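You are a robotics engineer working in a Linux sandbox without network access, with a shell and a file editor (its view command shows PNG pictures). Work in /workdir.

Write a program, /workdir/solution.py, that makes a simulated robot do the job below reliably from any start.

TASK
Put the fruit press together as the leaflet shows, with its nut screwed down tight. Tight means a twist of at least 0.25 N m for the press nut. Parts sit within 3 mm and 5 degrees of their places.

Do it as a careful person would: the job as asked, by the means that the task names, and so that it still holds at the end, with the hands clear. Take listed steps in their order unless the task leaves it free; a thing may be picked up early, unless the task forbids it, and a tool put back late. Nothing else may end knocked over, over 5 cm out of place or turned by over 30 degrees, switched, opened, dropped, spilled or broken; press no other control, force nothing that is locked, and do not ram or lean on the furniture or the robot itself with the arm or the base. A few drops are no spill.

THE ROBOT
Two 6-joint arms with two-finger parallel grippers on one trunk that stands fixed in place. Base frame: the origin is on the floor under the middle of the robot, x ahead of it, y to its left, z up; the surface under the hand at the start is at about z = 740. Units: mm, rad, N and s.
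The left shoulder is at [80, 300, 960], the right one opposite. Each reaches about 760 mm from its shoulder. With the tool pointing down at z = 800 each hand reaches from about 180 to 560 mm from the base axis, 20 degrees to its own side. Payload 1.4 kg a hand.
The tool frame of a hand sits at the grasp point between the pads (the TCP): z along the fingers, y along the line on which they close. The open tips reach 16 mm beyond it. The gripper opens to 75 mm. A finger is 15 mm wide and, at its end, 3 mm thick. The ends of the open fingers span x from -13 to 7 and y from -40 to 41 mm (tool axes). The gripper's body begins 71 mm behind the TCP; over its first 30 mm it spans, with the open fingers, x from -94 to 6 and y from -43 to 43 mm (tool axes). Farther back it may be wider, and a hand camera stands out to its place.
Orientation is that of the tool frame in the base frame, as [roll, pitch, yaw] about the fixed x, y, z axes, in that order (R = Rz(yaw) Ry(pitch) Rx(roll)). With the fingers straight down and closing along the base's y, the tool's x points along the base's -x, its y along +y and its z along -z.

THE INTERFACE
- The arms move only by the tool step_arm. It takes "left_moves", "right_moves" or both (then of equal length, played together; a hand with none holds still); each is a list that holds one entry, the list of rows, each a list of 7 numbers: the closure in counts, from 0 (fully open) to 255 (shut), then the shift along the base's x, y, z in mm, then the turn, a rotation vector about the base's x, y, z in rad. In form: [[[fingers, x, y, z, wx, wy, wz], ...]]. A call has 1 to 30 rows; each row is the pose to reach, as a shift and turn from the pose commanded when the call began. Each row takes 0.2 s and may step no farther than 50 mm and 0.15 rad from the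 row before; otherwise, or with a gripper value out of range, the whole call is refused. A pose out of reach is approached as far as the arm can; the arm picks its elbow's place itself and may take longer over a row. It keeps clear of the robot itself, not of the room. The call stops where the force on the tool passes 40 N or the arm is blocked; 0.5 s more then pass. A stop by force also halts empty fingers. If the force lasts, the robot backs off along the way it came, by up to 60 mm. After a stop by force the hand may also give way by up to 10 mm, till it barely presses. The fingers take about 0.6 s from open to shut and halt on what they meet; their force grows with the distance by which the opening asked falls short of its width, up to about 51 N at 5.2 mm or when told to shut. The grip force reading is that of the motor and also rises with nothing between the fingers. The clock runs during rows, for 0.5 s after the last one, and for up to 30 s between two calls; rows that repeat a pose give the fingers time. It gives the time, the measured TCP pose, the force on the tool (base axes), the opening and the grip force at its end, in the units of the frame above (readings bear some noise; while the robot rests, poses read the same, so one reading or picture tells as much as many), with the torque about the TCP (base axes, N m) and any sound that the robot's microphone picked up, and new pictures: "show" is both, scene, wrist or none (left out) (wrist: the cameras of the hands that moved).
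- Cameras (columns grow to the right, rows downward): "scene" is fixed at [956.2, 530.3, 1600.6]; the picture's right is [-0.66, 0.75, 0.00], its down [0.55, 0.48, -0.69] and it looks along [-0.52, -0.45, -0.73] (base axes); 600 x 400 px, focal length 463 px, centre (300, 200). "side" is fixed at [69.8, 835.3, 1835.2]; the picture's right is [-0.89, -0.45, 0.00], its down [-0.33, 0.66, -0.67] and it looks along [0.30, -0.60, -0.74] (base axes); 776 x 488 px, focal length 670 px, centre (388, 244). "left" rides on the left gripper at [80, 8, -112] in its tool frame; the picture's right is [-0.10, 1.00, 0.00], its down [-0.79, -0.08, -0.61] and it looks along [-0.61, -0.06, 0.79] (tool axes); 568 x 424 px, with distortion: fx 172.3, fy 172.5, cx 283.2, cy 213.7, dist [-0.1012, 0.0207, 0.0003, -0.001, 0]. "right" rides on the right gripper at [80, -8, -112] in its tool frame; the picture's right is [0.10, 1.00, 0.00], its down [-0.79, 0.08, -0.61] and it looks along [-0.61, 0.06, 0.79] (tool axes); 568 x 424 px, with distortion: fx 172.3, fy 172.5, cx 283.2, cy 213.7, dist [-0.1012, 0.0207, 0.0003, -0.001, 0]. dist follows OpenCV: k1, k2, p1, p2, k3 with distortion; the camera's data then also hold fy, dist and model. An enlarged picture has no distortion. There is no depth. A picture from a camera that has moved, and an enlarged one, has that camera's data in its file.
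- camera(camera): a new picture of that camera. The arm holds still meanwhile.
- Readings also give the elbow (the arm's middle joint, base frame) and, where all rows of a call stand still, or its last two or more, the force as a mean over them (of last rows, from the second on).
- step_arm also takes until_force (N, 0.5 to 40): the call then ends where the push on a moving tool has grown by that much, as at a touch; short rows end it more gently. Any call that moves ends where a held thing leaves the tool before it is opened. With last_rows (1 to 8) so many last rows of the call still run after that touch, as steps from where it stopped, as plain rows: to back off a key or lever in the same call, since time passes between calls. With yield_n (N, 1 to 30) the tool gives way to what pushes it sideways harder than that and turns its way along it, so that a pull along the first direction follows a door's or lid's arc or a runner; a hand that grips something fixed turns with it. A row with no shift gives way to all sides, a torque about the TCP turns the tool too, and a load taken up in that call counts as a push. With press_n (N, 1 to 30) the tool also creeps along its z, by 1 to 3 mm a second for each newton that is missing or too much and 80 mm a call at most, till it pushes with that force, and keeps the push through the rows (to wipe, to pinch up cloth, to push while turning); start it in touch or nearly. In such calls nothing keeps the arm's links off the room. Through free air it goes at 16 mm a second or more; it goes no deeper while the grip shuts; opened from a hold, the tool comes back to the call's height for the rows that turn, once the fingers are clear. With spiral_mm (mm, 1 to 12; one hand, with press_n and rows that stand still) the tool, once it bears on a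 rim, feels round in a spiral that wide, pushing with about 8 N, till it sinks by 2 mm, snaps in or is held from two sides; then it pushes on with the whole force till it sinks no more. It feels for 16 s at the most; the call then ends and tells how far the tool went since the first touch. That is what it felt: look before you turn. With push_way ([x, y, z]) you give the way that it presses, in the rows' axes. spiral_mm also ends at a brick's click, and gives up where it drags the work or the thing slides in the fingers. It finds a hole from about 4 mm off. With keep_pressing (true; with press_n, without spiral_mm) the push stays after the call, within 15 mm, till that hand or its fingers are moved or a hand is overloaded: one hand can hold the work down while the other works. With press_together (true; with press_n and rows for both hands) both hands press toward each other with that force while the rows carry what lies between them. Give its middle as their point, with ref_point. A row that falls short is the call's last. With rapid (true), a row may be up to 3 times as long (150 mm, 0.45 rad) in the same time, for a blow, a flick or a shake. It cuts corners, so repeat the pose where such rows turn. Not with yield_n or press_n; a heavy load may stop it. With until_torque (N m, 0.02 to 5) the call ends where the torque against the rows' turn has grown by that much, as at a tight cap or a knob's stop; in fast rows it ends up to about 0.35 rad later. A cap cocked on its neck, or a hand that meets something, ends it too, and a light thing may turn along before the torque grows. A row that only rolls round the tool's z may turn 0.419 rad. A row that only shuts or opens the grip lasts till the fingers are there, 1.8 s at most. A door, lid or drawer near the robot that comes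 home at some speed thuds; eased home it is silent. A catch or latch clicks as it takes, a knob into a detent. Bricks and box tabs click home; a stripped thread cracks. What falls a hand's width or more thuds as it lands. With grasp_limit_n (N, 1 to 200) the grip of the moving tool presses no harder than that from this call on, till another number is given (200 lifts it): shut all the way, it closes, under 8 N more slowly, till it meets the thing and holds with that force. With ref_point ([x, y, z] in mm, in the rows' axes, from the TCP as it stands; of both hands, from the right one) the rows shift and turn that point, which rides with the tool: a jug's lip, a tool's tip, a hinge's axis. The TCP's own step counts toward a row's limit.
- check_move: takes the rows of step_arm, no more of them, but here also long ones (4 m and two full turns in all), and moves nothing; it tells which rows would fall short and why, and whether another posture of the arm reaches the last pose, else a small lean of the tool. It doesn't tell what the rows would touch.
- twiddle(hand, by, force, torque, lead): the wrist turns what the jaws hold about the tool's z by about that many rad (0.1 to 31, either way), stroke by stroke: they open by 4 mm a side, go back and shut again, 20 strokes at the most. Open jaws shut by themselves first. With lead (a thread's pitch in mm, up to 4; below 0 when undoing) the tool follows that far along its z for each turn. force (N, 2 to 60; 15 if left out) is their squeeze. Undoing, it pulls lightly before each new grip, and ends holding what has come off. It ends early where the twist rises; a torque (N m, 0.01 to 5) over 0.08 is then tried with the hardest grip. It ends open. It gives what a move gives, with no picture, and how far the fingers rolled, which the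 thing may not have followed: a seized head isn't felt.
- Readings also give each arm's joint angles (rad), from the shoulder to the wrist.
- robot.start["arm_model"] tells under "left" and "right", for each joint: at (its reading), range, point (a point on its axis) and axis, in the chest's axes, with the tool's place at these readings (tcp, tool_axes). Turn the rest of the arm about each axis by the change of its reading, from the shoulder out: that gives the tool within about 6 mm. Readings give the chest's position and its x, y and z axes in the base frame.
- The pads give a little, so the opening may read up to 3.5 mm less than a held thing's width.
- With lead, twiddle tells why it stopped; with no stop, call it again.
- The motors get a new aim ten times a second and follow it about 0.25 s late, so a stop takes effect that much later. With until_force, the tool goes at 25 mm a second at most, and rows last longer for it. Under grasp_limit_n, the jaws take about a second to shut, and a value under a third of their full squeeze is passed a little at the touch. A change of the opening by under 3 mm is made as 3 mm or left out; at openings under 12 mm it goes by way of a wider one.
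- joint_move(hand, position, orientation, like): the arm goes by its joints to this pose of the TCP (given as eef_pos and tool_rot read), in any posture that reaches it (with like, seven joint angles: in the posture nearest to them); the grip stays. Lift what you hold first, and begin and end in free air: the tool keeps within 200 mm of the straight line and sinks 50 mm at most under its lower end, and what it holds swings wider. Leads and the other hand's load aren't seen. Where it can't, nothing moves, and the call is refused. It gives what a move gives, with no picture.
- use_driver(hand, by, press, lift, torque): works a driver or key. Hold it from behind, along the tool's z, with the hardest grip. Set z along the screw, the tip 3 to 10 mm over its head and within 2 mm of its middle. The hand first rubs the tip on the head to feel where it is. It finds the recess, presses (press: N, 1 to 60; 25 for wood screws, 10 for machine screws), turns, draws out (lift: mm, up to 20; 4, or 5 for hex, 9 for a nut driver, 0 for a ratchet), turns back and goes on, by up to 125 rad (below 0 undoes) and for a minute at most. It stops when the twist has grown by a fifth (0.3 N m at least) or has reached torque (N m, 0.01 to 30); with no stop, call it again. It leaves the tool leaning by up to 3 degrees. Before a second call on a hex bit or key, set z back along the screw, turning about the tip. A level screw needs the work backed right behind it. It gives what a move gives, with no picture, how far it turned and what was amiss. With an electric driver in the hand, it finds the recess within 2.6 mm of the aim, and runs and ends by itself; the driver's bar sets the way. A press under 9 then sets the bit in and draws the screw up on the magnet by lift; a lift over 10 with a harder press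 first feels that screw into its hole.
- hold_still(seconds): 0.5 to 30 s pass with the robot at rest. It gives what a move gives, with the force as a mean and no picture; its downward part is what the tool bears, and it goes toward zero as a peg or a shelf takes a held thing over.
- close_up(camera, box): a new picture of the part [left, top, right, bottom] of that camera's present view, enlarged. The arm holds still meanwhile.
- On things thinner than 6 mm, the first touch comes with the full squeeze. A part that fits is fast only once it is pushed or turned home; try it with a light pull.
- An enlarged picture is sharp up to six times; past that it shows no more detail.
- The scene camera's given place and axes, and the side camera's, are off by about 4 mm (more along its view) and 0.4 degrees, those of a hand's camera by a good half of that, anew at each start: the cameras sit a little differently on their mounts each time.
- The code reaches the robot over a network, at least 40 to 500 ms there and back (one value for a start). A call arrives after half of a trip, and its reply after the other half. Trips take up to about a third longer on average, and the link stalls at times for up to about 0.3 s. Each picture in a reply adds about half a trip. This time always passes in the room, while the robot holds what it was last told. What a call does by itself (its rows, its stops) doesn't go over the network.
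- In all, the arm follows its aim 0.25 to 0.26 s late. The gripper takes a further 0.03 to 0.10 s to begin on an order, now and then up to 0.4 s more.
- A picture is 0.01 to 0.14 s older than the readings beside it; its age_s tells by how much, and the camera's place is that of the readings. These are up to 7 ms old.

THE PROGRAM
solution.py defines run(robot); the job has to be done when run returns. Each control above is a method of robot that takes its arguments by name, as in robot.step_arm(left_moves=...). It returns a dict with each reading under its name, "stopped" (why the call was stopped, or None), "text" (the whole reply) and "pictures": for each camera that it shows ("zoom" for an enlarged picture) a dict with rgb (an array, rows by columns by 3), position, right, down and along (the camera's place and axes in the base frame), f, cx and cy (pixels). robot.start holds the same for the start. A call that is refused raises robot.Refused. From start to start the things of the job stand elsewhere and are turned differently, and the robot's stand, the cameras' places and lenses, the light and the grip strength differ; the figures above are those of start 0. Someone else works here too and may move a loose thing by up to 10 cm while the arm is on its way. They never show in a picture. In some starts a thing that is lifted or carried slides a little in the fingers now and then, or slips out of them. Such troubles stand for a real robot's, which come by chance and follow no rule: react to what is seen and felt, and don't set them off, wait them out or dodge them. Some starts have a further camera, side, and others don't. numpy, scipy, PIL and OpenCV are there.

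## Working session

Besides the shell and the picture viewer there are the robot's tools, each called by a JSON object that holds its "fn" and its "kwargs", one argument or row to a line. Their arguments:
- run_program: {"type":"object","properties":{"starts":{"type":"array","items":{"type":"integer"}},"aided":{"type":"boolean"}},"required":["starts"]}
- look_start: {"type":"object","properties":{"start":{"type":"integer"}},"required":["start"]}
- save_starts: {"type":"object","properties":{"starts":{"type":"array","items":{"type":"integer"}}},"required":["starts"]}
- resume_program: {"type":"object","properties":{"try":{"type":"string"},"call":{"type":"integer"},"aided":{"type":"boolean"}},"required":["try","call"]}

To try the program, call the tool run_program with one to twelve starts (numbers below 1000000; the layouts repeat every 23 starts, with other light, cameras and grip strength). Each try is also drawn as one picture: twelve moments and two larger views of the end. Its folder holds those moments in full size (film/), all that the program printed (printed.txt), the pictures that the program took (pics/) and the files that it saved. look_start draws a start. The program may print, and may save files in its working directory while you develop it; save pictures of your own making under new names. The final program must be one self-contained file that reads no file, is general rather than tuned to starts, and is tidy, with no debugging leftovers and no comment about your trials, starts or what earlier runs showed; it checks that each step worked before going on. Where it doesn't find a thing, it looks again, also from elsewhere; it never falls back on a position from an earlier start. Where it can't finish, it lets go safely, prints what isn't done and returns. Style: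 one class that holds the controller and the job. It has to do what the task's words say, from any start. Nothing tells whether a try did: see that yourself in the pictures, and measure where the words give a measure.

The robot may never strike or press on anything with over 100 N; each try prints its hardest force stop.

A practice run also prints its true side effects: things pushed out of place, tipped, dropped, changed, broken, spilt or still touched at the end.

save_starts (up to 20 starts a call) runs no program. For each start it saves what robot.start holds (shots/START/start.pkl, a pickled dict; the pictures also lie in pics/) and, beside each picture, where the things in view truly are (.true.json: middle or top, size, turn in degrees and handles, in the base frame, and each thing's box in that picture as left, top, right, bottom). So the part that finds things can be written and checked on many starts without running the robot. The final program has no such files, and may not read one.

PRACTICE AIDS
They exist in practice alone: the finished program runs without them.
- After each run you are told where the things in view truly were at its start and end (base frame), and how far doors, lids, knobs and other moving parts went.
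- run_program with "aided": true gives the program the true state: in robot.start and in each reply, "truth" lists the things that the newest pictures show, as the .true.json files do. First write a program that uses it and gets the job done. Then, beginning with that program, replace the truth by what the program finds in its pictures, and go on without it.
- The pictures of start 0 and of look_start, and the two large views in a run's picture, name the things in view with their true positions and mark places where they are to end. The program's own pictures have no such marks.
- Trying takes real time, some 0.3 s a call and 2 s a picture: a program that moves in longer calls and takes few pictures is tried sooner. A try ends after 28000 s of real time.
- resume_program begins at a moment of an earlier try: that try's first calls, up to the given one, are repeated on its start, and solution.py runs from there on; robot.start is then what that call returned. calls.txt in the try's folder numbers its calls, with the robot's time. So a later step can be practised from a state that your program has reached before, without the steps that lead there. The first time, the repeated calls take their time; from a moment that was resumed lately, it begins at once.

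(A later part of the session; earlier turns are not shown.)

```bash
cd /workdir; cat src/c_parts.py
```

```text
# ------------------------------------------------------------------------------------------------------- parts
# A part's origin lies under its middle, on what it stands on. The base's x points away from its spout.

FLOOR, WALL_TOP, SPINDLE_TOP = 46.1, 66.7, 166.5
PLATE_TOP = FLOOR + 22
BLOCK_TOP = PLATE_TOP + 66
STAVE_TOP = FLOOR + 100
NUT_SEAT = BLOCK_TOP + 16
BAR_HEIGHT, CRANK_RADIUS = 29.6, 48.0  # on the nut
RACK_SLOTS = 42.0 * np.arange(-2, 3)
PAD, TIP = np.array([-2.0, 0, 9]), np.array([0.0, 0, 15])  # in the tool frame
FINGERTIP = np.array([(-6, 0, 16), (6.5, 0, 16)])


def drum(radius, z0, z1, look=BENCH):
    return plain(lathe([(0, z0), (radius, z0), (radius, z1), (0, z1)], look))


def base_shape():
    wall = lathe([(95.2, FLOOR), (98.5, 42.3), (100.5, 42.3), (102.33, 66.1), (98.1, 66.1)], RED, (-2.977, 2.977), 4)
    outer = (wall.marks[:, 0, 2] > 60) | (np.hypot(*wall.marks[:, 0, :2].T) > 100)
    pocket = join([box(57.87, 61.91, -11, 11, FLOOR, WALL_TOP, RED), box(72.42, 77.56, -11, 11, FLOOR, WALL_TOP, RED)])
    divider = loft([level([(65.6, -3.5), (74.05, -6.1), (74.05, 6.1), (65.6, 3.5)], z) for z in (FLOOR, 66.9)], RED)
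    foot = box(95, 126.1, -13.6, 13.6, 0, 6.4, RED)
    half = join([box(-135.3, -98, 15.73, 19.44, FLOOR, 66, RED), box(-112.95, -109.05, 11, 15.73, FLOOR, 65.1, RED),
                 box(-121.8, -117.85, 11, 15.73, FLOOR, 65.1, RED), box(-2, 2, 8.9, 58, FLOOR, 54.2, RED)])
    return join([plain(wall), only_marks(wall, outer), drum(100, 42.3, FLOOR, RED), half, mirrored(half),
                 box(-135.3, -95, -19.3, 19.3, 42.3, FLOOR, RED),
                 around(join([moved(pocket, standing(yaw=np.pi / 10)), divider]), 10),
                 around(join([plain(foot), only_marks(foot, foot.marks[:, 0, 0] > 110)]), 3), drum(8.16, FLOOR, 100.7, RED),
                 lathe([(0, 100.7), (8.16, 100.7), (8.16, 164.1), (4.4, SPINDLE_TOP), (0, SPINDLE_TOP)], STEEL)])


def plate_shape():
    angles = np.arccos(3 / 56) * np.linspace(-1, 1, 31)
    arc = list(56.1 * np.column_stack([np.cos(angles), np.sin(angles)]))

    def slab(outline, step=np.inf):
        return loft([level(outline, 0), level(outline, 22)], OAK, step)

    side = join([slab([(3, 10), (55, 10)] + arc[18::2]), box(5, 28, 39.1, 46.1, 22, 29.7, OAK, top=(2, 2))])
    return join([only_marks(slab(arc + [(3.1, 9.9), (9.8, 9.9), (9.8, -9.9), (3.1, -9.9)], 3.0)), side, mirrored(side),
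                 slab([(9.8, -10), (55, -10), (56, 0), (55, 10), (9.8, 10)]), box(16, 49.8, -12.1, 12.1, 22, 42, OAK)])


def rack_shape():
    ends = zip([-101.8, *(RACK_SLOTS + 5.9)], [*(RACK_SLOTS - 5.9), 101.8])
    return join([box(-101.8, 101.8, -30, 30, 0, 7, PINE, step=4)] + [box(a, b, -30, 30, 7, 27.4, PINE) for a, b in ends])


def holder_shape():
    return join([box(-20.7, 20.7, -25, 25, 0, 7, PINE), around(box(2.9, 20.7, -25, 25, 7, 17.5, PINE), 2)])


def hoop_shape():
    lip = lathe([(62.7, 20), (77.2, 20), (77.2, 22), (62.7, 22)], STEEL, step=5)
    shown = (lip.marks[:, 0, 2] > 21) | (np.hypot(*lip.marks[:, 0, :2].T) < 64)
    return join([plain(lip), only_marks(lip, shown), plain(lathe([(75.2, 0), (77.2, 0), (77.2, 20), (75.2, 20)], STEEL))])


def collar_shape():
    return join([lathe([(8.73, 0), (18.05, 0), (18.05, 16), (8.73, 16)], IRON),
                 lathe([(17, 0), (28.05, 0), (28.05, 8.9), (17, 8.9)], IRON)])


def nut_shape():
    bar = lathe([(0, 17), (6.1, 17), (6.1, 58.2), (3.8, 60.5), (0, 60.5)], STEEL)
    return join([lathe([(0, 0), (17, 0), (17, 36.5), (12.8, 40.7), (0, 40.7)], RED, step=2),
                 around(moved(bar, pose([0, 0, BAR_HEIGHT], about(1, np.pi / 2))), 2)])


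def tool_turn(yaw, lean):
    """The tool pointing down, leaned forward about its closing line, then turned about the vertical."""
    return about(2, yaw) @ about(1, -np.asarray(lean)) @ DOWNWARD


def grip_table(grips):
    """Tool poses in a part's frame, their widths, and how little each is liked. Each entry of grips holds the yaw of
    the closing line, the width, places of the pads and heights of the fingertips."""
    tools, widths, costs = [], [], []
    for rank, (closing, width, places, heights) in enumerate(grips):
        for yaw, lean, xy, height in product((closing - np.pi / 2, closing + np.pi / 2), np.radians(range(-40, 71, 5)),
                                             places, heights):
            R = tool_turn(yaw, lean)
            tools.append(pose(np.r_[xy - (R @ PAD)[:2], height - (FINGERTIP @ R.T)[:, 2].min()], R))
            widths.append(width)
            costs.append(0.8 * (lean - 0.2) ** 2 + 0.01 * np.linalg.norm(xy - np.mean(places, 0)) + 0.04 * (height - heights[0])
                         + 0.3 * rank)
    return SimpleNamespace(tools=np.array(tools), widths=np.array(widths), costs=np.array(costs))


def kind(name, shape, turns, solid=None, mass=0.0, grips=(), approach=(), fits=None, drop=0):
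    """A kind of part. turns, fits: how often in a full turn it looks alike, and fits its place. solid: what stands in
    the hand's way. approach: the stops (aside along its x, height) on the way into its place, the last one just over
    its guides."""
    solid = solid or plain(shape)
    skin = np.vstack([shape.marks[:, 0]] + solid.corners)
    skin = skin[np.unique((skin / 9).round(), axis=0, return_index=True)[1]]
    return SimpleNamespace(name=name, shape=shape, turns=turns, fits=fits or turns, solid=solid, skin=skin, mass=mass, drop=drop,
                           grips=grip_table(grips), approach=np.array([(x, 0, z) for x, z in approach], float),
                           middle=(skin.min(0) + skin.max(0)) / 2, size=np.linalg.norm(np.ptp(skin, axis=0)) / 2)


def loaded(stand, part, places):
    """A stand with the parts in it, as one thing to look for."""
    pieces = [(stand, np.eye(4))] + [(part, T) for T in places]
    whole = kind(part.name, join([moved(piece.shape, T) for piece, T in pieces]), stand.turns, stand.solid)
    whole.pieces = pieces
    return whole


def likes(T, turns):
    return T @ pose(R=about(2, 2 * np.pi * np.arange(turns) / turns))


def along_y(*ys):
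    return [(0, y) for y in ys]


BASE = kind('base', base_shape(), 1, join([
    around(loft([level([(55, -15), (101, -27), (101, 27), (55, 15)], z) for z in (41, 67)], RED), 12), drum(60, 41, 55),
    drum(8.3, 55, SPINDLE_TOP), box(-136, -95, -20, 20, 41, 66.5, RED),
    around(join([box(80, 105, -14, 14, 0, 41, RED), box(95, 127, -14, 14, 0, 12, RED)]), 3)]))
RACK = kind('rack', rack_shape(), 2, box(-102, 102, -30, 30, 0, 28, PINE))
HOLDER = kind('holder', holder_shape(), 2, box(-21, 21, -25, 25, 0, 18, PINE))
STRAINER = kind('strainer', box(-1.6, 1.6, -14.9, 14.9, 0, 36, STEEL, step=2), 2, mass=0.02,
                grips=[(0, 3, along_y(-4, 0, 4), [23.5])], approach=[(0, 34), (0, 23)])
PLATE = kind('half plate', plate_shape(), 1, mass=0.08, approach=[(12, 40), (0, 25)],
             grips=[(np.pi / 2, 24, [(x, 0) for x in (22, 27, 33, 38, 42)], [25, 29, 32]),
                    (0, 34, [(33, y) for y in (-8, -4, 0, 4, 8)], [25, 29]),
                    (np.pi / 2, 7, list(product((11, 17), (-42.6, 42.6))), [22])])
BLOCK = kind('block', box(-12, 12, -40.1, 40.1, 0, 66, BEECH), 2, mass=0.09, approach=[(8, 34), (0.5, 12)],
             grips=[(0, 24, along_y(-34, -30, -23, -12, 0, 12, 23, 30, 34), [42, 48, 53])])
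STAVE = kind('stave', box(-5.05, 5.05, -16.5, 16.5, 0, 100, OAK, top=(1.8, 2), foot=(1.8, 2)), 2, mass=0.025,
             grips=[(0, 10, along_y(-6, -3, 0, 3, 6), [76, 80]), (np.pi / 2, 33, [(0, 0)], [78, 84])],
             approach=[(0, 36), (0, 24)])
HOOP = kind('hoop', hoop_shape(), 36, mass=0.2, grips=[(0, 15, [(70, 0)], [10])], approach=[(0, 34), (0, 23)], drop=8)
COLLAR = kind('collar', collar_shape(), 24, join([drum(28, 0, 9), drum(18, 9, 16)]), 0.2,
              grips=[(0, 36, [(0, 0)], [8.5])], approach=[(0, 48), (0, 37)])
NUT = kind('nut', nut_shape(), 2, join([drum(17, 0, 41), box(-60.5, 60.5, -6, 6, 23.5, 35.7, STEEL)]), 0.29,
           grips=[(np.pi / 2, 34, [(0, 0)], [14])], approach=[(0, 19), (0, 9)], fits=24)

# Stands, with the places of what they hold at the start.
STANDS = [(RACK, STAVE, [standing(x, 0, 8) for x in RACK_SLOTS]), (HOLDER, STRAINER, [standing(z=8)])]
TRUNK = join([drum(50, 0, 900), plain(box(-130, 130, -380, 380, 0, 180, BENCH))])
LEAFLET_ZONE = loft([level(rect(190, 500, -320, 230), 0), level(rect(350, 400, -320, 230), 250)], BENCH, np.inf)

# The leaflet's steps: each part and its place on the base.
STAVE_ANGLES = np.radians([18, -18, 54, -54, -90, 90, 126, -126, 162, -162])
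STEPS = ([(STRAINER, standing(-115.4, 0, FLOOR))]
         + [(PLATE, standing(0, 0, FLOOR, yaw)) for yaw in (0, np.pi)]
         + [(BLOCK, standing(yaw=yaw) @ standing(25.5, 0, PLATE_TOP)) for yaw in (np.pi / 2, -np.pi / 2)]
         + [(STAVE, standing(yaw=yaw) @ standing(67.2, 0, FLOOR)) for yaw in STAVE_ANGLES]
         + [(HOOP, standing(z=STAVE_TOP - 19)), (COLLAR, standing(z=BLOCK_TOP)), (NUT, standing(z=SPINDLE_TOP - 5))])


# ----------------------------------------------------------------------------------------------------- gripper

# A finger's sections in the tool frame: z, back x, front x, inner y and outer y (from the pad's face).
FINGER = np.array([(16, -7.4, 5.8, 0.4, 2.2), (10, -9.6, 6.5, 0, 3.4), (-2, -20.5, 5.4, 0.2, 5.9),
                   (-20, -36.1, 7.8, 1.3, 8.8), (-42, -57.6, 6.6, 3.0, 19.5), (-60, -94, 7, 3, 25)])


@cache
def gripper_shape(opening):
    rings = [level(rect(back, front, opening / 2 + inner, opening / 2 + outer), z) for z, back, front, inner, outer in FINGER]
    finger = join([loft([rings[i + 1], rings[i]], RUBBER, 2.0) for i in range(len(rings) - 1)])
    finger = join([plain(finger), only_marks(finger, (np.abs(finger.marks[:, 1, 2]) > 0.1) & (finger.marks[:, 0, 2] > -30))])
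    return join([finger, mirrored(finger), plain(box(-94, 8, -64, 64, -88, -57, RUBBER))])


@cache
def gripper_balls(opening):
    """Balls (x, y, z, radius) that fill the gripper and its camera."""
    balls = []
    for z in (14.7, 11.5, 8, 4, 0, -4, -8.5, -13, -18, -24, -31, -39, -49):
        radius = np.interp(-z, [-16, 9, 25, 36, 46], [2.4, 7, 13, 18, 25]) / 2
        back = np.interp(-z, [-16, 4, 20, 34, 41, 49], [-6, -20, -35, -50, -60, -90])
        xs = np.linspace(7 - radius, back + 1.3 * radius, int((7 - back) / max(3.5, 1.3 * radius)) + 1)
        balls += [(x, side * (opening / 2 + radius), z, radius) for x in xs for side in (1, -1)]
    balls += [(x, y, -73, 14) for x in (-83, -63, -44, -24, -4) for y in (-33, -11, 11, 33)]
    balls += [(-44, 0, -100, 32), (-44, 0, -130, 32), (-44, 0, -170, 42), (-82, 0, -97, 17), (86, 0, -118, 20)]
    return np.array(balls + [(x, 0, -121, 9) for x in range(-10, 70, 14)])


def placed_balls(tools, balls):
    return balls[:, :3] @ tools[:, :3, :3].transpose(0, 2, 1) + tools[:, None, :3, 3]


def clearance(centres, radii, obstacles, far=30.0):
    """For each set of balls (sets x balls x 3), its least distance to the bench and to the (solid, pose) pairs."""
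    x, y, z = np.moveaxis(centres, -1, 0).copy()
    least, reach = (z - BENCH_Z - radii).min(1, initial=far), radii + far
    west, east, south, north, under = x - reach, x + reach, y - reach, y + reach, z - reach
    for solid, T in obstacles:
        corners = apply(T, np.vstack(solid.corners))
        low, high = corners.min(0), corners.max(0)
        sets, balls = np.nonzero((under < high[2]) & (east > low[0]) & (west < high[0]) & (north > low[1]) & (south < high[1]))
        if len(sets):
            local = ((centres[sets, balls] - T[:3, 3]) @ T[:3, :3]).T
            gaps = np.min([(faces[:, :3] @ local - faces[:, 3:]).max(0) for faces in solid.planes], 0)
            np.minimum.at(least, sets, gaps - radii[balls])
    return least


def arm_shape(hand, q):
    """Rough solids for an arm's links, as they hide things from the scene camera."""
    T, points, axes = chain(hand, q)
    ends = [*points[1:5], apply(T, [-44, 0, -88])]
    links = []
    for a, b, across in zip(ends, ends[1:], [*axes[1:4], T[:3, 1]]):
        along = unit(b - a)
        link = plain(box(-42, 42, -42, 42, -30, np.linalg.norm(b - a) + 10, RUBBER, step=np.inf))
        links.append(moved(link, pose(a, np.column_stack([np.cross(across, along), across, along]))))
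    return join(links)
```

```bash
cd /workdir; cat src/d_vision.py
```

```text
# ------------------------------------------------------------------------------------------------------ vision

def new_view(picture):
    """A picture as a pinhole view: colours, lens and the camera's pose."""
    rgb, f = picture['rgb'], picture['f']
    centre = np.array([picture['cx'], picture['cy']]) - 0.5
    if picture.get('dist') is not None:
        lens, straight = (np.array([[f, 0, centre[0]], [0, fy, centre[1]], [0, 0, 1]]) for fy in (picture['fy'], f))
        rgb = cv2.undistort(rgb, lens, np.array(picture['dist'], float), None, straight)
    axes = Rotation.from_matrix(np.column_stack([picture['right'], picture['down'], picture['along']])).as_matrix()
    return SimpleNamespace(rgb=cv2.GaussianBlur(rgb.astype(np.float32), (0, 0), 0.7), f=f, centre=centre,
                           size=np.array(rgb.shape[1::-1]), camera=pose(picture['position'], axes), slopes={},
                           screens=[])


def project(view, points):
    P = apply(inv(view.camera), points)
    return view.centre + view.f * P[..., :2] / np.maximum(P[..., 2:], 1e-3), P[..., 2]


def sample(image, uv):
    flat = uv.reshape(-1, 2).astype(np.float32)
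    padded = np.vstack([flat, np.zeros((1000 - len(flat) % 1000, 2), np.float32)]).reshape(-1, 1000, 2)
    got = cv2.remap(image, padded, None, cv2.INTER_LINEAR, borderMode=cv2.BORDER_REPLICATE)
    return got.reshape(-1, *image.shape[2:])[:len(flat)].reshape(uv.shape[:-1] + image.shape[2:])


def visible_edges(view, shape, T, others):
    """The marks of a shape at T that the view shows among other (shape, pose) pairs, each with its place in the
    picture, the way out across it, and the change of colour to be expected that way."""
    eye, R = view.camera[:3, 3], T[:3, :3]
    marks, looks = marks_from(shape, apply(inv(T), eye))
    P, tangent, n1, n2 = apply(T, marks[:, 0]), marks[:, 1] @ R.T, marks[:, 2] @ R.T, marks[:, 3] @ R.T
    ray = unit(P - eye)
    f1, f2 = -(n1 * ray).sum(1), -(n2 * ray).sum(1)
    swap = (f2 > f1)[:, None]
    n1, n2, f1, f2 = np.where(swap, n2, n1), np.where(swap, n1, n2), np.maximum(f1, f2), np.minimum(f1, f2)
    uv, depth = project(view, P)
    keep = (f1 > 0.02) & (depth > 20) & (uv > 4).all(1) & (uv < view.size - 5).all(1)
    keep &= (np.abs((tangent * ray).sum(1)) < 0.97) & (((n1 * n2).sum(1) < 0.8) | (f2 < 0))
    index = np.nonzero(keep)[0]
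    P, uv, tangent, n1, n2, f2, ray, looks = (a[keep] for a in (P, uv, tangent, n1, n2, f2, ray, looks))
    beyond = np.cross(tangent, n1)
    across = unit(np.cross(tangent, ray))
    across *= np.sign((across * beyond).sum(1) * (beyond * n2).sum(1))[:, None]
    aim = P + 0.5 * np.where((f2 > 0)[:, None], unit(n1 + n2), across) - eye
    length, aim = np.linalg.norm(aim, axis=1), unit(aim)
    reach = np.maximum((BENCH_Z - eye[2]) / np.minimum(aim[:, 2], -1e-6), length)
    normal, look = np.tile(UP, (len(P), 1)), np.full(len(P), BENCH)
    for other, S in [(shape, T)] + others + view.screens:
        t, n, seen = cast(other, (eye - S[:3, 3]) @ S[:3, :3], aim @ S[:3, :3])
        nearer = t < reach
        reach[nearer], normal[nearer], look[nearer] = t[nearer], n[nearer] @ S[:3, :3].T, seen[nearer]
    crease = f2 > 0.03
    normal[crease], look[crease] = n2[crease], looks[crease]
    change = LOOKS[look] - LOOKS[looks]
    change[:, 0] += 0.6 * (np.maximum(normal[:, 2], -0.3) - np.maximum(n1[:, 2], -0.3))
    strength = np.sqrt(change ** 2 @ TRUST)
    keep = (reach > length - np.where(crease, 0.3, 1.6)) & (strength > 0.2)
    index, P, uv, across, tangent, change, strength = (a[keep] for a in (index, P, uv, across, tangent, change, strength))
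    way = unit(project(view, P + 0.5 * tangent)[0] - uv)[:, ::-1] * [1, -1]
    way *= np.sign((way * (project(view, P + 0.5 * across)[0] - uv)).sum(1, keepdims=True))
    return SimpleNamespace(index=index, local=marks[index, 0], uv=uv, way=way,
                           weights=change * TRUST / (strength * (0.1 + 0.15 * strength))[:, None])


def pixel_motion(view, points, origin):
    """How points move in the picture (n x 2 x 6) when they are twisted about the origin."""
    Q = apply(inv(view.camera), points)
    slant = np.concatenate([np.tile(np.eye(2), (len(Q), 1, 1)), -(Q[:, :2] / Q[:, 2:])[..., None]], 2)
    shift = slant @ view.camera[:3, :3].T * (view.f / Q[:, 2])[:, None, None]
    return np.concatenate([shift, np.cross((points - origin)[:, None], shift)], 2)


def edge_peaks(view, edges, span):
    """Places within span pixels across each edge that show its change of colour, and how well (0 to 1)."""
    way = edges.way[:, None]
    line = edges.uv[:, None] + np.arange(-span - 2, span + 3)[:, None] * way
    colours = sum(sample(view.rgb, line + s * way[..., ::-1] * [1, -1]) for s in (-2, 0, 2)) / 3
    mean = cv2.blur(colours, (13, 1), borderType=cv2.BORDER_REPLICATE)[:, 1:-1] + 12
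    slope = np.einsum('nkc,nc->nk', (colours[:, 2:] - colours[:, :-2]) / mean, edges.weights @ CHANNELS)
    a, b, c = slope[:, :-2], slope[:, 1:-1], slope[:, 2:]
    places = np.arange(-span, span + 1) + np.clip(0.5 * (a - c) / np.minimum(a - 2 * b + c, -1e-6), -0.5, 0.5)
    return places, np.where((b >= a) & (b > c) & (b > 0.15), b ** 2 / (b ** 2 + 0.5), 0)


def nearest_peaks(places, scores, expected, spread):
    weights = scores * np.exp(-0.5 * ((places - expected[:, None]) / spread) ** 2)
    total = weights.sum(1)
    return (weights * places).sum(1) / np.maximum(total, 1e-9), total / (total + 0.15)


def agreement(view, edges, uv, blur):
    """For each placing uv (placings x marks x 2) of the edges, how well the blurred picture bears them out."""
    if blur not in view.slopes:
        shades = cv2.GaussianBlur(np.log(view.rgb + 12) @ CHANNELS.T.astype(np.float32), (0, 0), blur)
        view.slopes[blur] = [cv2.Sobel(shades, -1, 1 - k, k) * (blur / 8) for k in (0, 1)]
    slope = sum(np.einsum('pnc,nc->pn', sample(view.slopes[blur][k], uv), edges.weights * edges.way[:, k:k + 1])
                for k in (0, 1))
    slope = np.maximum(slope, 0) ** 2
    return (slope / (slope + 0.5)).mean(1)


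def thinned(edges, most):
    keep = np.linspace(0, len(edges.uv) - 1, min(most, len(edges.uv))).astype(int)
    return SimpleNamespace(**{key: value[keep] for key, value in vars(edges).items()})


def rough_fit(views, shape, T, cov, others):
    """The likeliest pose of a shape within its doubt, by trying many in ever narrower rounds."""
    root = np.linalg.cholesky(cov)
    seen = [(view, thinned(visible_edges(view, shape, T, others), 200)) for view in views]
    seen = [(view, e, pixel_motion(view, apply(T, e.local), T[:3, 3]) @ root) for view, e in seen if len(e.uv) > 5]
    if not seen:
        return T
    pixels = np.concatenate([motion.reshape(-1, 6) for _, _, motion in seen])
    power, ways = np.linalg.eigh(pixels.T @ pixels * 2 / len(pixels))
    power = np.sqrt(np.maximum(power, 1e-9))
    rng = np.random.default_rng(0)
    best = np.zeros((1, 6))
    for blur, reach in ((8, np.inf), (4, 8), (2, 4)) if power.max() > 16 else ((4, np.inf), (2, 4)):
        draws = rng.normal(size=(3000 if reach == np.inf else 1200, 6)) * np.minimum(1.3, reach / power) @ ways.T
        draws = np.vstack([best, best[rng.integers(len(best), size=len(draws))] + draws])
        scores = sum(agreement(view, e, e.uv + np.einsum('nak,pk->pna', motion, draws), blur)
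                     for view, e, motion in seen) / len(seen) - 0.003 * (draws ** 2).sum(1)
        best = draws[np.argsort(-scores)[:20]]
    return twist(T, root @ best[0])


def fit(views, shape, prior, cov, others, rough=True):
    """Fits a shape to the edges in the views. Gives its pose, what the edges tell about that pose (information), the
    share of its marks that they bear out (support) and the count of those in view."""
    T = rough_fit(views, shape, prior, cov, others) if rough else prior
    stiffness = np.linalg.inv(cov)
    information, support = np.zeros((6, 6)), np.zeros(0)
    for span, spreads in ((12, (5, 4, 3)), (7, (3, 2, 2)), (4, (1.5, 1.2, 1.2, 1.2))):
        seen = [(view, visible_edges(view, shape, T, others)) for view in views]
        seen = [(view, e, edge_peaks(view, e, span)) for view, e in seen if len(e.uv) > 3]
        for spread in np.repeat(spreads, 2) if seen else ():
            rows, misses, support = [], [], []
            for view, e, peaks in seen:
                points = apply(T, e.local)
                expected = ((project(view, points)[0] - e.uv) * e.way).sum(1)
                found, weight = nearest_peaks(*peaks, expected, spread)
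                rows.append(np.einsum('na,nak->nk', e.way, pixel_motion(view, points, T[:3, 3])))
                misses.append(found - expected)
                support.append(weight)
            rows, misses, support = np.vstack(rows), np.concatenate(misses), np.concatenate(support)
            weighted = rows.T * support / (2 * spread) ** 2
            information = weighted @ rows
            T = twist(T, np.linalg.solve(information + stiffness, 1.3 * weighted @ misses - stiffness @ offset(T, prior)))
    return SimpleNamespace(pose=T, information=information, support=support.sum() / (len(support) + 3),
                           count=len(support))


def in_frame(view, points):
    uv, depth = project(view, points)
    return (depth > 20) & (uv > 0).all(-1) & (uv < view.size).all(-1)


def colour_match(view, shape, T, shifts):
    """For each shift of a shape, the share of its solids at which the view shows their colour."""
    probes = slice(None, None, len(shape.looks) // 12 + 1)
    tints = LOOKS[shape.looks, 1:][probes]
    seen = sample(view.tints, project(view, apply(T, packed(shape)[1][probes]) + shifts[:, None])[0])
    return (np.linalg.norm(seen - tints, axis=2) < np.maximum(0.65 * np.linalg.norm(tints, axis=1), 0.22)).mean(1)


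def search(views, part, rest, places, most):
    """Likely poses of a part that rests (a pose on the bench) at any turn near one of the places, the best first."""
    count = int(np.ceil(2 * np.pi * part.size / part.turns / 15))
    cells = np.unique(places // 180, axis=0, return_inverse=True)[1].ravel()
    for view in views:
        view.tints = cv2.blur(np.log(view.rgb + 8) @ CHANNELS[1:].T.astype(np.float32), (3, 3))
        view.tints -= np.median(sample(view.tints, project(view, places)[0]), 0).clip(-0.15, 0.15)
    found = []
    for cell, yaw in product(np.unique(cells), 2 * np.pi / part.turns * np.arange(count) / count):
        T, shifts = standing(yaw=yaw) @ rest, places[cells == cell]
        scores = np.zeros(len(shifts))
        for view in views:
            match = colour_match(view, part.shape, T, shifts) * in_frame(view, apply(T, part.middle) + shifts)
            keep = match > 0.55
            if keep.any():
                near = shifts[keep].mean(0)
                edges = thinned(visible_edges(view, part.shape, shifted(T, near), []), 90)
                if len(edges.uv) > 10:
                    blur = np.clip(round(4 * view.f / np.linalg.norm(near - view.camera[:3, 3])), 2, 8)
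                    uv = project(view, apply(T, edges.local) + shifts[keep][:, None])[0]
                    scores[keep] += agreement(view, edges, uv, blur) * match[keep]
        found += [(scores[i], shifted(T, shifts[i])) for i in np.argsort(-scores)[:6] if scores[i] > 0]
    poses = []
    for score, T in sorted(found, key=lambda item: -item[0]):
        if len(poses) < most and all(np.linalg.norm(offset(T, other) * [1, 1, 1, 50, 50, 50]) > 16 for other in poses):
            poses.append(T)
    return poses
```

```bash
cd /workdir; cat src/e_job.py
```

```text
# --------------------------------------------------------------------------------------------------------- job

HOVER, LIFT = 40.0, 30.0  # over a grip: where the hand looks from, and how far it lifts straight up
GAP_TO_TAKE, GAP_TO_LEAVE = 14.0, 8.0  # how much wider than a part the fingers open
TWIST = 750.0  # N mm, put on the nut: well over what counts as tight, as the joints' friction takes its share
GOOD = 2.6  # the merit of a grip that needs no better
FOUND, SURE = 0.42, 0.58  # the least support of a fit that is believed: where a thing is expected, and elsewhere


class PressAssembler:
    """Drives the arms and cameras, and puts the press together. A step that fails raises RuntimeError."""

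    def __init__(self, robot):
        self.robot = robot
        self.errors = np.r_[np.zeros(9), ARM_TYPICAL, ARM_TYPICAL]
        self.cov = np.diag(np.r_[30, 30, 0.1, [4] * 3, [0.005] * 3, ARM_SPREAD, ARM_SPREAD] ** 2)
        self.arms = {hand: SimpleNamespace(closure=0, bias=np.zeros(6), held=None, hold=None, astray=True) for hand in SIDE}
        self.read(robot.start)
        self.lenses = {name: robot.start['pictures'][name] for name in ('scene', *SIDE)}
        self.mounts = {name: new_view(lens).camera for name, lens in self.lenses.items()}
        for hand, arm in self.arms.items():
            arm.aim = arm.read
            self.mounts[hand] = inv(arm.read) @ self.mounts[hand]
        self.things, self.base, self.bench, self.working = [], None, None, None

    # ---- state

    def read(self, reply):
        for hand, arm in self.arms.items():
            arm.read = pose(reply[hand + '_eef_pos'], Rotation.from_euler('xyz', reply[hand + '_tool_rot']).as_matrix())
            arm.joints, arm.opening = inverse(hand, arm.read), reply[hand + '_opening']
            arm.force = np.array(reply[hand + '_ft_force'])

    def load(self, hand):
        held = self.arms[hand].held
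        return held.part.mass if held else 0.0

    def posture(self, hand, errors=None):
        """The true joint angles."""
        arm, errors = self.arms[hand], self.errors if errors is None else errors
        return true_joints(hand, arm.joints, inverse(hand, arm.aim), self.load(hand), errors[ARM[hand]])

    def tool(self, hand, errors=None):
        """Where the tool truly is."""
        errors = self.errors if errors is None else errors
        return forward(hand, self.posture(hand, errors), errors[ARM[hand]])

    def tool_for(self, hand, q):
        return forward(hand, q, self.errors[ARM[hand]])

    def posture_for(self, hand, T):
        return inverse(hand, np.asarray(T), self.errors[ARM[hand]])

    def room(self, hand, q):
        return room(q - self.errors[ARM[hand]][OFFSETS])

    def add(self, part, T):
        self.things.append(SimpleNamespace(part=part, pose=T, placed=False, lost=False, failures=[]))
        return self.things[-1]

    def move_held(self):
        for hand, arm in self.arms.items():
            if arm.held:
                arm.held.pose = self.tool(hand) @ arm.hold

    def shapes(self, but=None):
        return [(thing.part.shape, thing.pose) for thing in self.things if thing is not but and not thing.lost]

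    def obstacles(self, but=None):
        things = [(thing.part.solid, thing.pose) for thing in self.things if thing is not but and not thing.lost]
        return things + [(TRUNK, standing(z=BENCH_Z))]

    # ---- moving

    def play(self, hand, aims, **options):
        """Sends the arm through the aims. Gives the reason why it was stopped, if it was."""
        arm, before, stopped = self.arms[hand], self.arms[hand].read, None
        aims = [T for a, b in zip([arm.aim] + aims, aims) for T in between(a, b, 48, 0.145)]
        for first in range(0, len(aims), 30):
            rows = [[arm.closure, *offset(T, arm.aim).tolist()] for T in aims[first:first + 30]]
            reply = self.robot.step_arm(**{hand + '_moves': [rows]}, **options)
            self.read(reply)
            stopped = reply['stopped']
            arm.aim = arm.read if stopped else aims[first:first + 30][-1]
            if stopped:
                arm.astray = True
                break
        rest = np.arange(len(self.errors))[ARM[hand]][REST]
        kept = np.exp(-np.linalg.norm(arm.read[:3, 3] - before[:3, 3]) / 100)
        self.errors[rest] *= kept
        self.cov[rest] *= kept
        self.cov[:, rest] *= kept
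        self.cov[rest, rest] += (1 - kept ** 2) * ARM_SPREAD[REST] ** 2
        self.move_held()
        return stopped

    def follow(self, hand, postures, push=(0, 0, 0), free=True):
        """Leads the tool through true postures, one a row, making up for the arm's errors, its lag and its load.
        push: a force to be put on what the tool meets. free: the way is clear, so a miss tells of a bias."""
        arm, errors, load = self.arms[hand], self.errors[ARM[hand]], self.load(hand)
        last, travel, aims = self.posture(hand), 0, []
        for q in postures:
            last, travel, reading = q, 0.6 * travel + q - last, q - errors[OFFSETS]
            reading += q - true_joints(hand, reading, reading, load, errors)
            point = apply(forward(hand, q), apply(arm.hold, arm.held.part.middle) if arm.held else PAD)
            give = joint_torques(hand, q, point, push - load * GRAVITY) / STIFFNESS
            aim = reading + LAG * travel / (np.abs(travel) + LAG_ONSET) + give + arm.bias
            aims.append(forward(hand, within_range(aim)))
        stopped = self.play(hand, aims)
        if arm.held and arm.opening < arm.width - 2.5:
            thing, arm.held = arm.held, None
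            thing.lost = True
            raise RuntimeError(f'the {thing.part.name} slipped out of the fingers')
        if stopped:
            raise RuntimeError(f'the {hand} arm was stopped: {stopped}')
        if free:
            arm.bias = (arm.bias + 0.3 * (postures[-1] - self.posture(hand)).clip(-0.02, 0.02)).clip(-0.04, 0.04)

    def glide(self, hand, T, pace=10.0, **options):
        """Moves the tool straight to a pose, by pace mm a row."""
        self.follow(hand, self.posture_for(hand, between(self.tool(hand), T, pace, 0.05)), **options)

    def servo(self, hand, T, point, tolerance):
        """Glides to a pose again and again, till a point in the tool's frame has got there."""
        for _ in range(6):
            miss = apply(self.tool(hand), point) - apply(T, point)
            if np.linalg.norm(miss * [1, 1, 0.6]) < tolerance:
                return
            self.glide(hand, T)
        if np.linalg.norm(miss) > 4 + tolerance:
            raise RuntimeError(f'the {hand} hand does not get to its aim')

    def set_fingers(self, hand, opening):
        """Notes the opening for the rows to come."""
        self.arms[hand].closure = int(np.clip(round(255 * (1 - opening / 75)), 0, 255))

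    def move_fingers(self, hand, opening):
        self.set_fingers(hand, opening)
        self.play(hand, [self.arms[hand].aim] * 2)

    def hazard(self, hand, ways):
        """For straight ways in joint space (ways x steps x 6): their cost, and the clearance at each step."""
        arm = self.arms[hand]
        balls = gripper_balls(round(max(arm.opening, 75 * (1 - arm.closure / 255))))
        if arm.held:
            balls = np.vstack([balls, level(apply(arm.hold, arm.held.part.skin), 0.5)])
        centres = placed_balls(self.tool_for(hand, ways.reshape(-1, 6)), balls)
        clear = clearance(centres, balls[:, 3], self.obstacles(arm.held)).reshape(ways.shape[:2])
        cost = 1 + np.maximum(22 - clear, 0) ** 2 / 25 + 150 * np.maximum(2 - clear, 0)
        if self.base:
            zone = clearance(centres, balls[:, 3], [(LEAFLET_ZONE, self.base.pose)]).reshape(ways.shape[:2])
            cost += np.maximum(10 - zone, 0) / 4
        return cost.mean(1) * np.linalg.norm((ways[:, -1] - ways[:, 0]) * LEVERS, axis=1), clear

    def exits(self, hand, q):
        """The cheapest ways out of a posture into the open: (cost, posture) pairs."""
        sideways = [r * about(2, yaw)[:, 0] for r in (45, 100) for yaw in np.arange(8) * np.pi / 4]
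        shifts = np.array([side + up * UP for side in [np.zeros(3)] + sideways for up in (0, 45)])
        ends = self.posture_for(hand, shifted(self.tool_for(hand, q), shifts))
        ends = np.vstack([ends - [0, back, 0, 0, 0, 0] for back in (0, 0.1, 0.2, 0.35)])[1:]
        ends = ends[self.room(hand, ends) > 0.02]
        costs, clear = self.hazard(hand, np.linspace(q, ends, 9, axis=1))
        best = np.argsort(costs + 25 * (30 - clear[:, -1]))[:6]
        high = np.argsort(costs - 3 * forward(hand, ends)[:, 2, 3])[:4]
        return [(0.0, q)] + [(costs[i], ends[i]) for i in {*best, *high}]

    def route(self, hand, goal):
        """Postures, one a row, that lead to the goal well clear of everything, and slowly where it is tight."""
        start = self.posture(hand)

        def line(a, b):
            return np.linspace(a, b, int(np.linalg.norm((b - a) * LEVERS) / 12) + 2)

        options = []
        for (out, a), (back, b) in product(self.exits(hand, start), self.exits(hand, goal)):
            for middle in ([], [(a + b) / 2 - [0, 0.25, -0.1, 0, 0, 0]], [(a + b) / 2 - [0, 0.5, -0.4, 0, 0, 0]]):
                corners = np.array([a, *middle, b])
                if not middle or self.room(hand, middle[0]) > 0:
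                    options.append((out + back + np.linalg.norm(np.diff(corners, axis=0) * LEVERS, axis=1).sum(),
                                    out + back, corners))
        least, best = np.inf, None
        for bound, cost, corners in sorted(options, key=lambda option: option[0])[:150]:
            if bound > 0.9 * least:
                break
            cost += sum(self.hazard(hand, line(a, b)[None])[0][0] for a, b in zip(corners, corners[1:]))
            if cost < least:
                least, best = cost, [start, *corners, goal]
        way = np.vstack([line(a, b) for a, b in zip(best, best[1:])])
        steps = np.linalg.norm(np.diff(way, axis=0) * LEVERS, axis=1)
        gone = np.r_[0, np.cumsum(steps)]
        pace = np.minimum(1.6 * self.hazard(hand, way[None])[1][0], 12 + 0.5 * np.minimum(gone, gone[-1] - gone)).clip(8, 42)
        rows = np.r_[0, np.cumsum(steps / pace[1:])]
        return np.column_stack([np.interp(np.linspace(0, rows[-1], int(rows[-1]) + 2)[1:], rows, q) for q in way.T])

    def travel(self, hand, T):
        """Takes the tool to a pose, after parking the other arm."""
        if self.working not in (None, hand):
            self.park(self.working)
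        self.working = hand
        self.find_aim(hand)
        self.follow(hand, self.route(hand, self.posture_for(hand, T)))

    def find_aim(self, hand):
        """Sets the commanded pose anew where it isn't known, as at the start and after a stop."""
        arm = self.arms[hand]
        if arm.astray:
            T = forward(hand, (arm.joints - [0, 0.02, 0, 0, 0, 0]).clip(JOINT_LOW + 0.03, JOINT_HIGH - 0.03))
            self.read(self.robot.joint_move(hand=hand, position=T[:3, 3].tolist(),
                                            orientation=Rotation.from_matrix(T[:3, :3]).as_euler('xyz').tolist()))
            arm.aim, arm.astray = T, False

    def park(self, hand):
        """Folds an arm away to its side, where it hides the least from the scene camera."""
        eye = self.mounts['scene'][:3, 3]
        rays = unit(self.work_area(60) - eye)
        postures = [np.array([SIDE[hand] * turn, -0.05, 1.65, 1.4, 0, 0]) for turn in (0.9, 1.3, 1.7, 2.1)]
        hidden = [np.isfinite(cast(arm_shape(hand, q), eye, rays)[0]).mean() + 0.02 * abs(q[0]) for q in postures]
        self.find_aim(hand)
        self.follow(hand, self.route(hand, postures[np.argmin(hidden)]))
        self.working = None

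    # ---- seeing

    def camera_pose(self, camera, errors):
        if camera == 'scene':
            return twist(self.mounts[camera], errors[SCENE])
        seat = errors[ARM[camera]][SEAT]
        return self.tool(camera, errors) @ self.mounts[camera] @ pose(seat[:3], rot(seat[3:]))

    def look(self, camera, points):
        """An enlarged view of the points."""
        lens, T = self.lenses[camera], self.camera_pose(camera, self.errors)
        size, P = np.array(lens['rgb'].shape[1::-1]), apply(inv(T), points)
        slant = P[:, :2] / np.maximum(P[:, 2], 0.5 * np.linalg.norm(P[:, :2], axis=1))[:, None]
        k1, k2 = lens.get('dist', (0, 0))[:2]
        off_axis = (slant ** 2).sum(1, keepdims=True)
        uv = ([lens['cx'], lens['cy']] + lens['f'] * slant * (1 + k1 * off_axis + k2 * off_axis ** 2)).clip(0, size)
        half = size / 2 * np.clip(((np.ptp(uv, axis=0) + 10) / size).max(), 1 / 6, 0.9)
        middle = ((uv.min(0) + uv.max(0)) / 2).clip(half, size - half)
        box = np.r_[middle - half, middle + half].tolist()
        view = new_view(self.robot.close_up(camera=camera, box=box)['pictures']['zoom'])
        view.name, view.camera = camera, T
        for hand, arm in self.arms.items():
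            view.screens.append((gripper_shape(round(arm.opening)), self.tool(hand)))
            if hand != camera:
                view.screens.append((arm_shape(hand, self.posture(hand)), np.eye(4)))
        return view

    def press_pose(self, errors):
        return standing(errors[0], errors[1], BENCH_Z, errors[2])

    def learn(self, view, shape, place, others):
        """Fits a landmark, whose pose place() gives, and corrects the errors by it, as a Kalman filter does."""
        taken = np.r_[PRESS, ARM.get(view.name, SCENE)]

        def seen(errors):
            return view.camera @ inv(self.camera_pose(view.name, errors)) @ place(errors)

        def slopes(errors):
            here, J = seen(errors), np.zeros((6, len(errors)))
            for i in taken:
                J[:, i] = offset(seen(errors + 1e-5 * (np.arange(len(errors)) == i)), here) / 1e-5
            return here, J, J @ self.cov @ J.T + doubt(0.15, 0.15, 0.0005, 0.0005)

        here, J, spread = slopes(self.errors)
        found = fit([view], shape, here, spread, others)
        if found.support < FOUND or found.count < 30:
            return False
        errors = self.errors
        for again in (False, True, True):
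            if again:
                here, J, spread = slopes(errors)
            errors = self.errors + self.cov @ J.T @ np.linalg.solve(spread, offset(found.pose, here) + J @ (errors - self.errors))
        gain = J @ self.cov
        self.cov = self.cov - gain.T @ found.information @ np.linalg.solve(np.eye(6) + spread @ found.information, gain)
        self.cov = (self.cov + self.cov.T) / 2
        change = self.press_pose(errors) @ inv(self.press_pose(self.errors))
        self.errors = errors
        for thing in self.things:
            thing.pose = change @ thing.pose
        self.move_held()
        view.camera = self.camera_pose(view.name, errors)
        return True

    def look_at_press(self, hand, points):
        """Views of the points from the hand and from the scene camera, each set right by the base in it."""
        base = apply(self.base.pose, BASE.skin)
        near = base[np.linalg.norm((base - points.mean(0))[:, :2], axis=1) < 85]
        views = []
        for camera, landmark in (('scene', base), (hand, near)):
            views.append(self.look(camera, np.vstack([points, landmark])))
            self.learn(views[-1], BASE.shape, self.press_pose, self.shapes(self.base))
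        for view in views:
            view.camera = self.camera_pose(view.name, self.errors)
        return views

    def work_area(self, step):
        """Places on the bench where things may be: around the press, or before the robot till that is found."""
        if self.base:
            return apply(self.base.pose, level(np.mgrid[-230:290:step, -480:480:step].reshape(2, -1).T, 0))
        return level(np.mgrid[300:720:step, -500:600:step].reshape(2, -1).T, BENCH_Z)

    def viewpoint(self, hand, target, distance, slant, swing):
        """A tool pose whose camera sees the target from about so far, so much off the vertical, and so far round."""
        bearing = bearing_of(hand, target)
        wishes = np.array(list(product(distance * np.array([1, 1.15, 1.3, 1.6, 2]), np.arange(0.2, 1.2, 0.1),
                                       swing * np.array([1, 0.7, 0.4, 0]))))
        far, slants, swings = wishes.T
        eyes = target - far[:, None] * tool_turn(bearing + swings, slants)[:, :, 2]
        R = tool_turn(bearing + swings, slants - 0.15)
        tools = pose(eyes - R @ self.mounts[hand][:3, 3], R)
        balls = gripper_balls(75)
        fine = (self.room(hand, self.posture_for(hand, tools)) > 0.12) & (tools[:, 2, 3] > BENCH_Z + 165)
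        fine &= clearance(placed_balls(tools, balls), balls[:, 3], self.obstacles()) > 25
        if not fine.any():
            raise RuntimeError(f'the {hand} hand finds no place to look from')
        misfit = np.abs((wishes - [distance, slant, swing]) / [150, 0.4, 0.6]).sum(1)
        return tools[np.argmin(np.where(fine, misfit, np.inf))]

    def nearest_hand(self, points):
        return min(SIDE, key=lambda hand: np.linalg.norm(points.mean(0) - SHOULDER[hand]))

    def find(self, part, sights, count=1):
        """Up to count poses at which a part stands on the bench. sights: pairs of views and places that they show."""
        fits = []
        for views, places in sights:
            places = places[clearance(places[:, None] + 6 * UP, np.zeros(1), self.obstacles()) > 3]
            for T in search(views, part, pose(-part.middle * [1, 1, 0]), places, 3 + 3 * count):
                each = [fit([view], part.shape, T, doubt(5, 2, 0.008, 0.1), self.shapes(), rough=False) for view in views]
                counts = np.array([found.count for found in each])
                best = max(each, key=lambda found: found.support * np.sqrt(found.count))
                support = np.array([found.support for found in each]) @ counts / (counts.sum() + 10)
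                fits.append(((support + best.support) / 2, standing(*best.pose[:2, 3], BENCH_Z, yaw_of(best.pose))))
        poses = []
        for support, T in sorted(fits, key=lambda item: -item[0]):
            inside = apply(T, np.vstack([part.skin, (part.skin + part.middle) / 2]))[None] + 3 * UP
            free = clearance(inside, np.zeros(inside.shape[1]), self.obstacles() + [(part.solid, S) for S in poses])[0] > -4
            if len(poses) < count and support > SURE and free and all(np.linalg.norm(offset(T, S)[:3]) > 20 for S in poses):
                poses.append(T)
        return poses

    def view_from_above(self, hand, points, slant, swing):
        self.set_fingers(hand, 75)
        self.travel(hand, self.viewpoint(hand, points.mean(0), 250 + 0.3 * np.ptp(points, axis=0).max(), slant, swing))
        return self.look(hand, points)

    def find_base(self):
        for camera in ('scene', 'left', 'right'):
            area = self.work_area(8)
            view = self.look(camera, area) if camera == 'scene' else self.view_from_above(camera, area, 0.6, 0)
            for T in self.find(BASE, [([view], area)]):
                view = self.look(camera, apply(T, 1.3 * BASE.skin))
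                found = max((fit([view], BASE.shape, S, doubt(4, 4, 0.02, 0.05), []) for S in likes(T, 30)),
                            key=lambda found: found.support)
                self.errors[PRESS] = *found.pose[:2, 3], yaw_of(found.pose)
                if self.learn(view, BASE.shape, self.press_pose, []):
                    self.base = self.add(BASE, self.press_pose(self.errors))
                    return
        raise RuntimeError('the base is not to be found')

    def calibrate(self, hand):
        """Learns an arm's errors from views of the base from several sides, and of its own fingers."""
        self.set_fingers(hand, 40)
        learnt = 0
        for distance, slant, swing in ((330, 0.6, 0), (300, 0.5, 0.7), (280, 0.8, -0.7), (300, 0.4, -0.3), (350, 0.8, 0.3)):
            self.travel(hand, self.viewpoint(hand, apply(self.base.pose, 60 * UP), distance, slant, swing))
            view = self.look(hand, apply(self.base.pose, (1.1 if learnt else 1.4) * BASE.skin))
            learnt += self.learn(view, BASE.shape, self.press_pose, self.shapes(self.base))
            if learnt == 3:
                return
        raise RuntimeError(f'the {hand} camera does not make out the base')

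    def learn_fingers(self, hand):
        fingers = gripper_shape(round(self.arms[hand].opening))
        view = self.look(hand, apply(self.tool(hand), fingers.marks[:, 0]))
        view.screens = []
        self.learn(view, fingers, lambda errors: self.tool(hand, errors), self.shapes())
```

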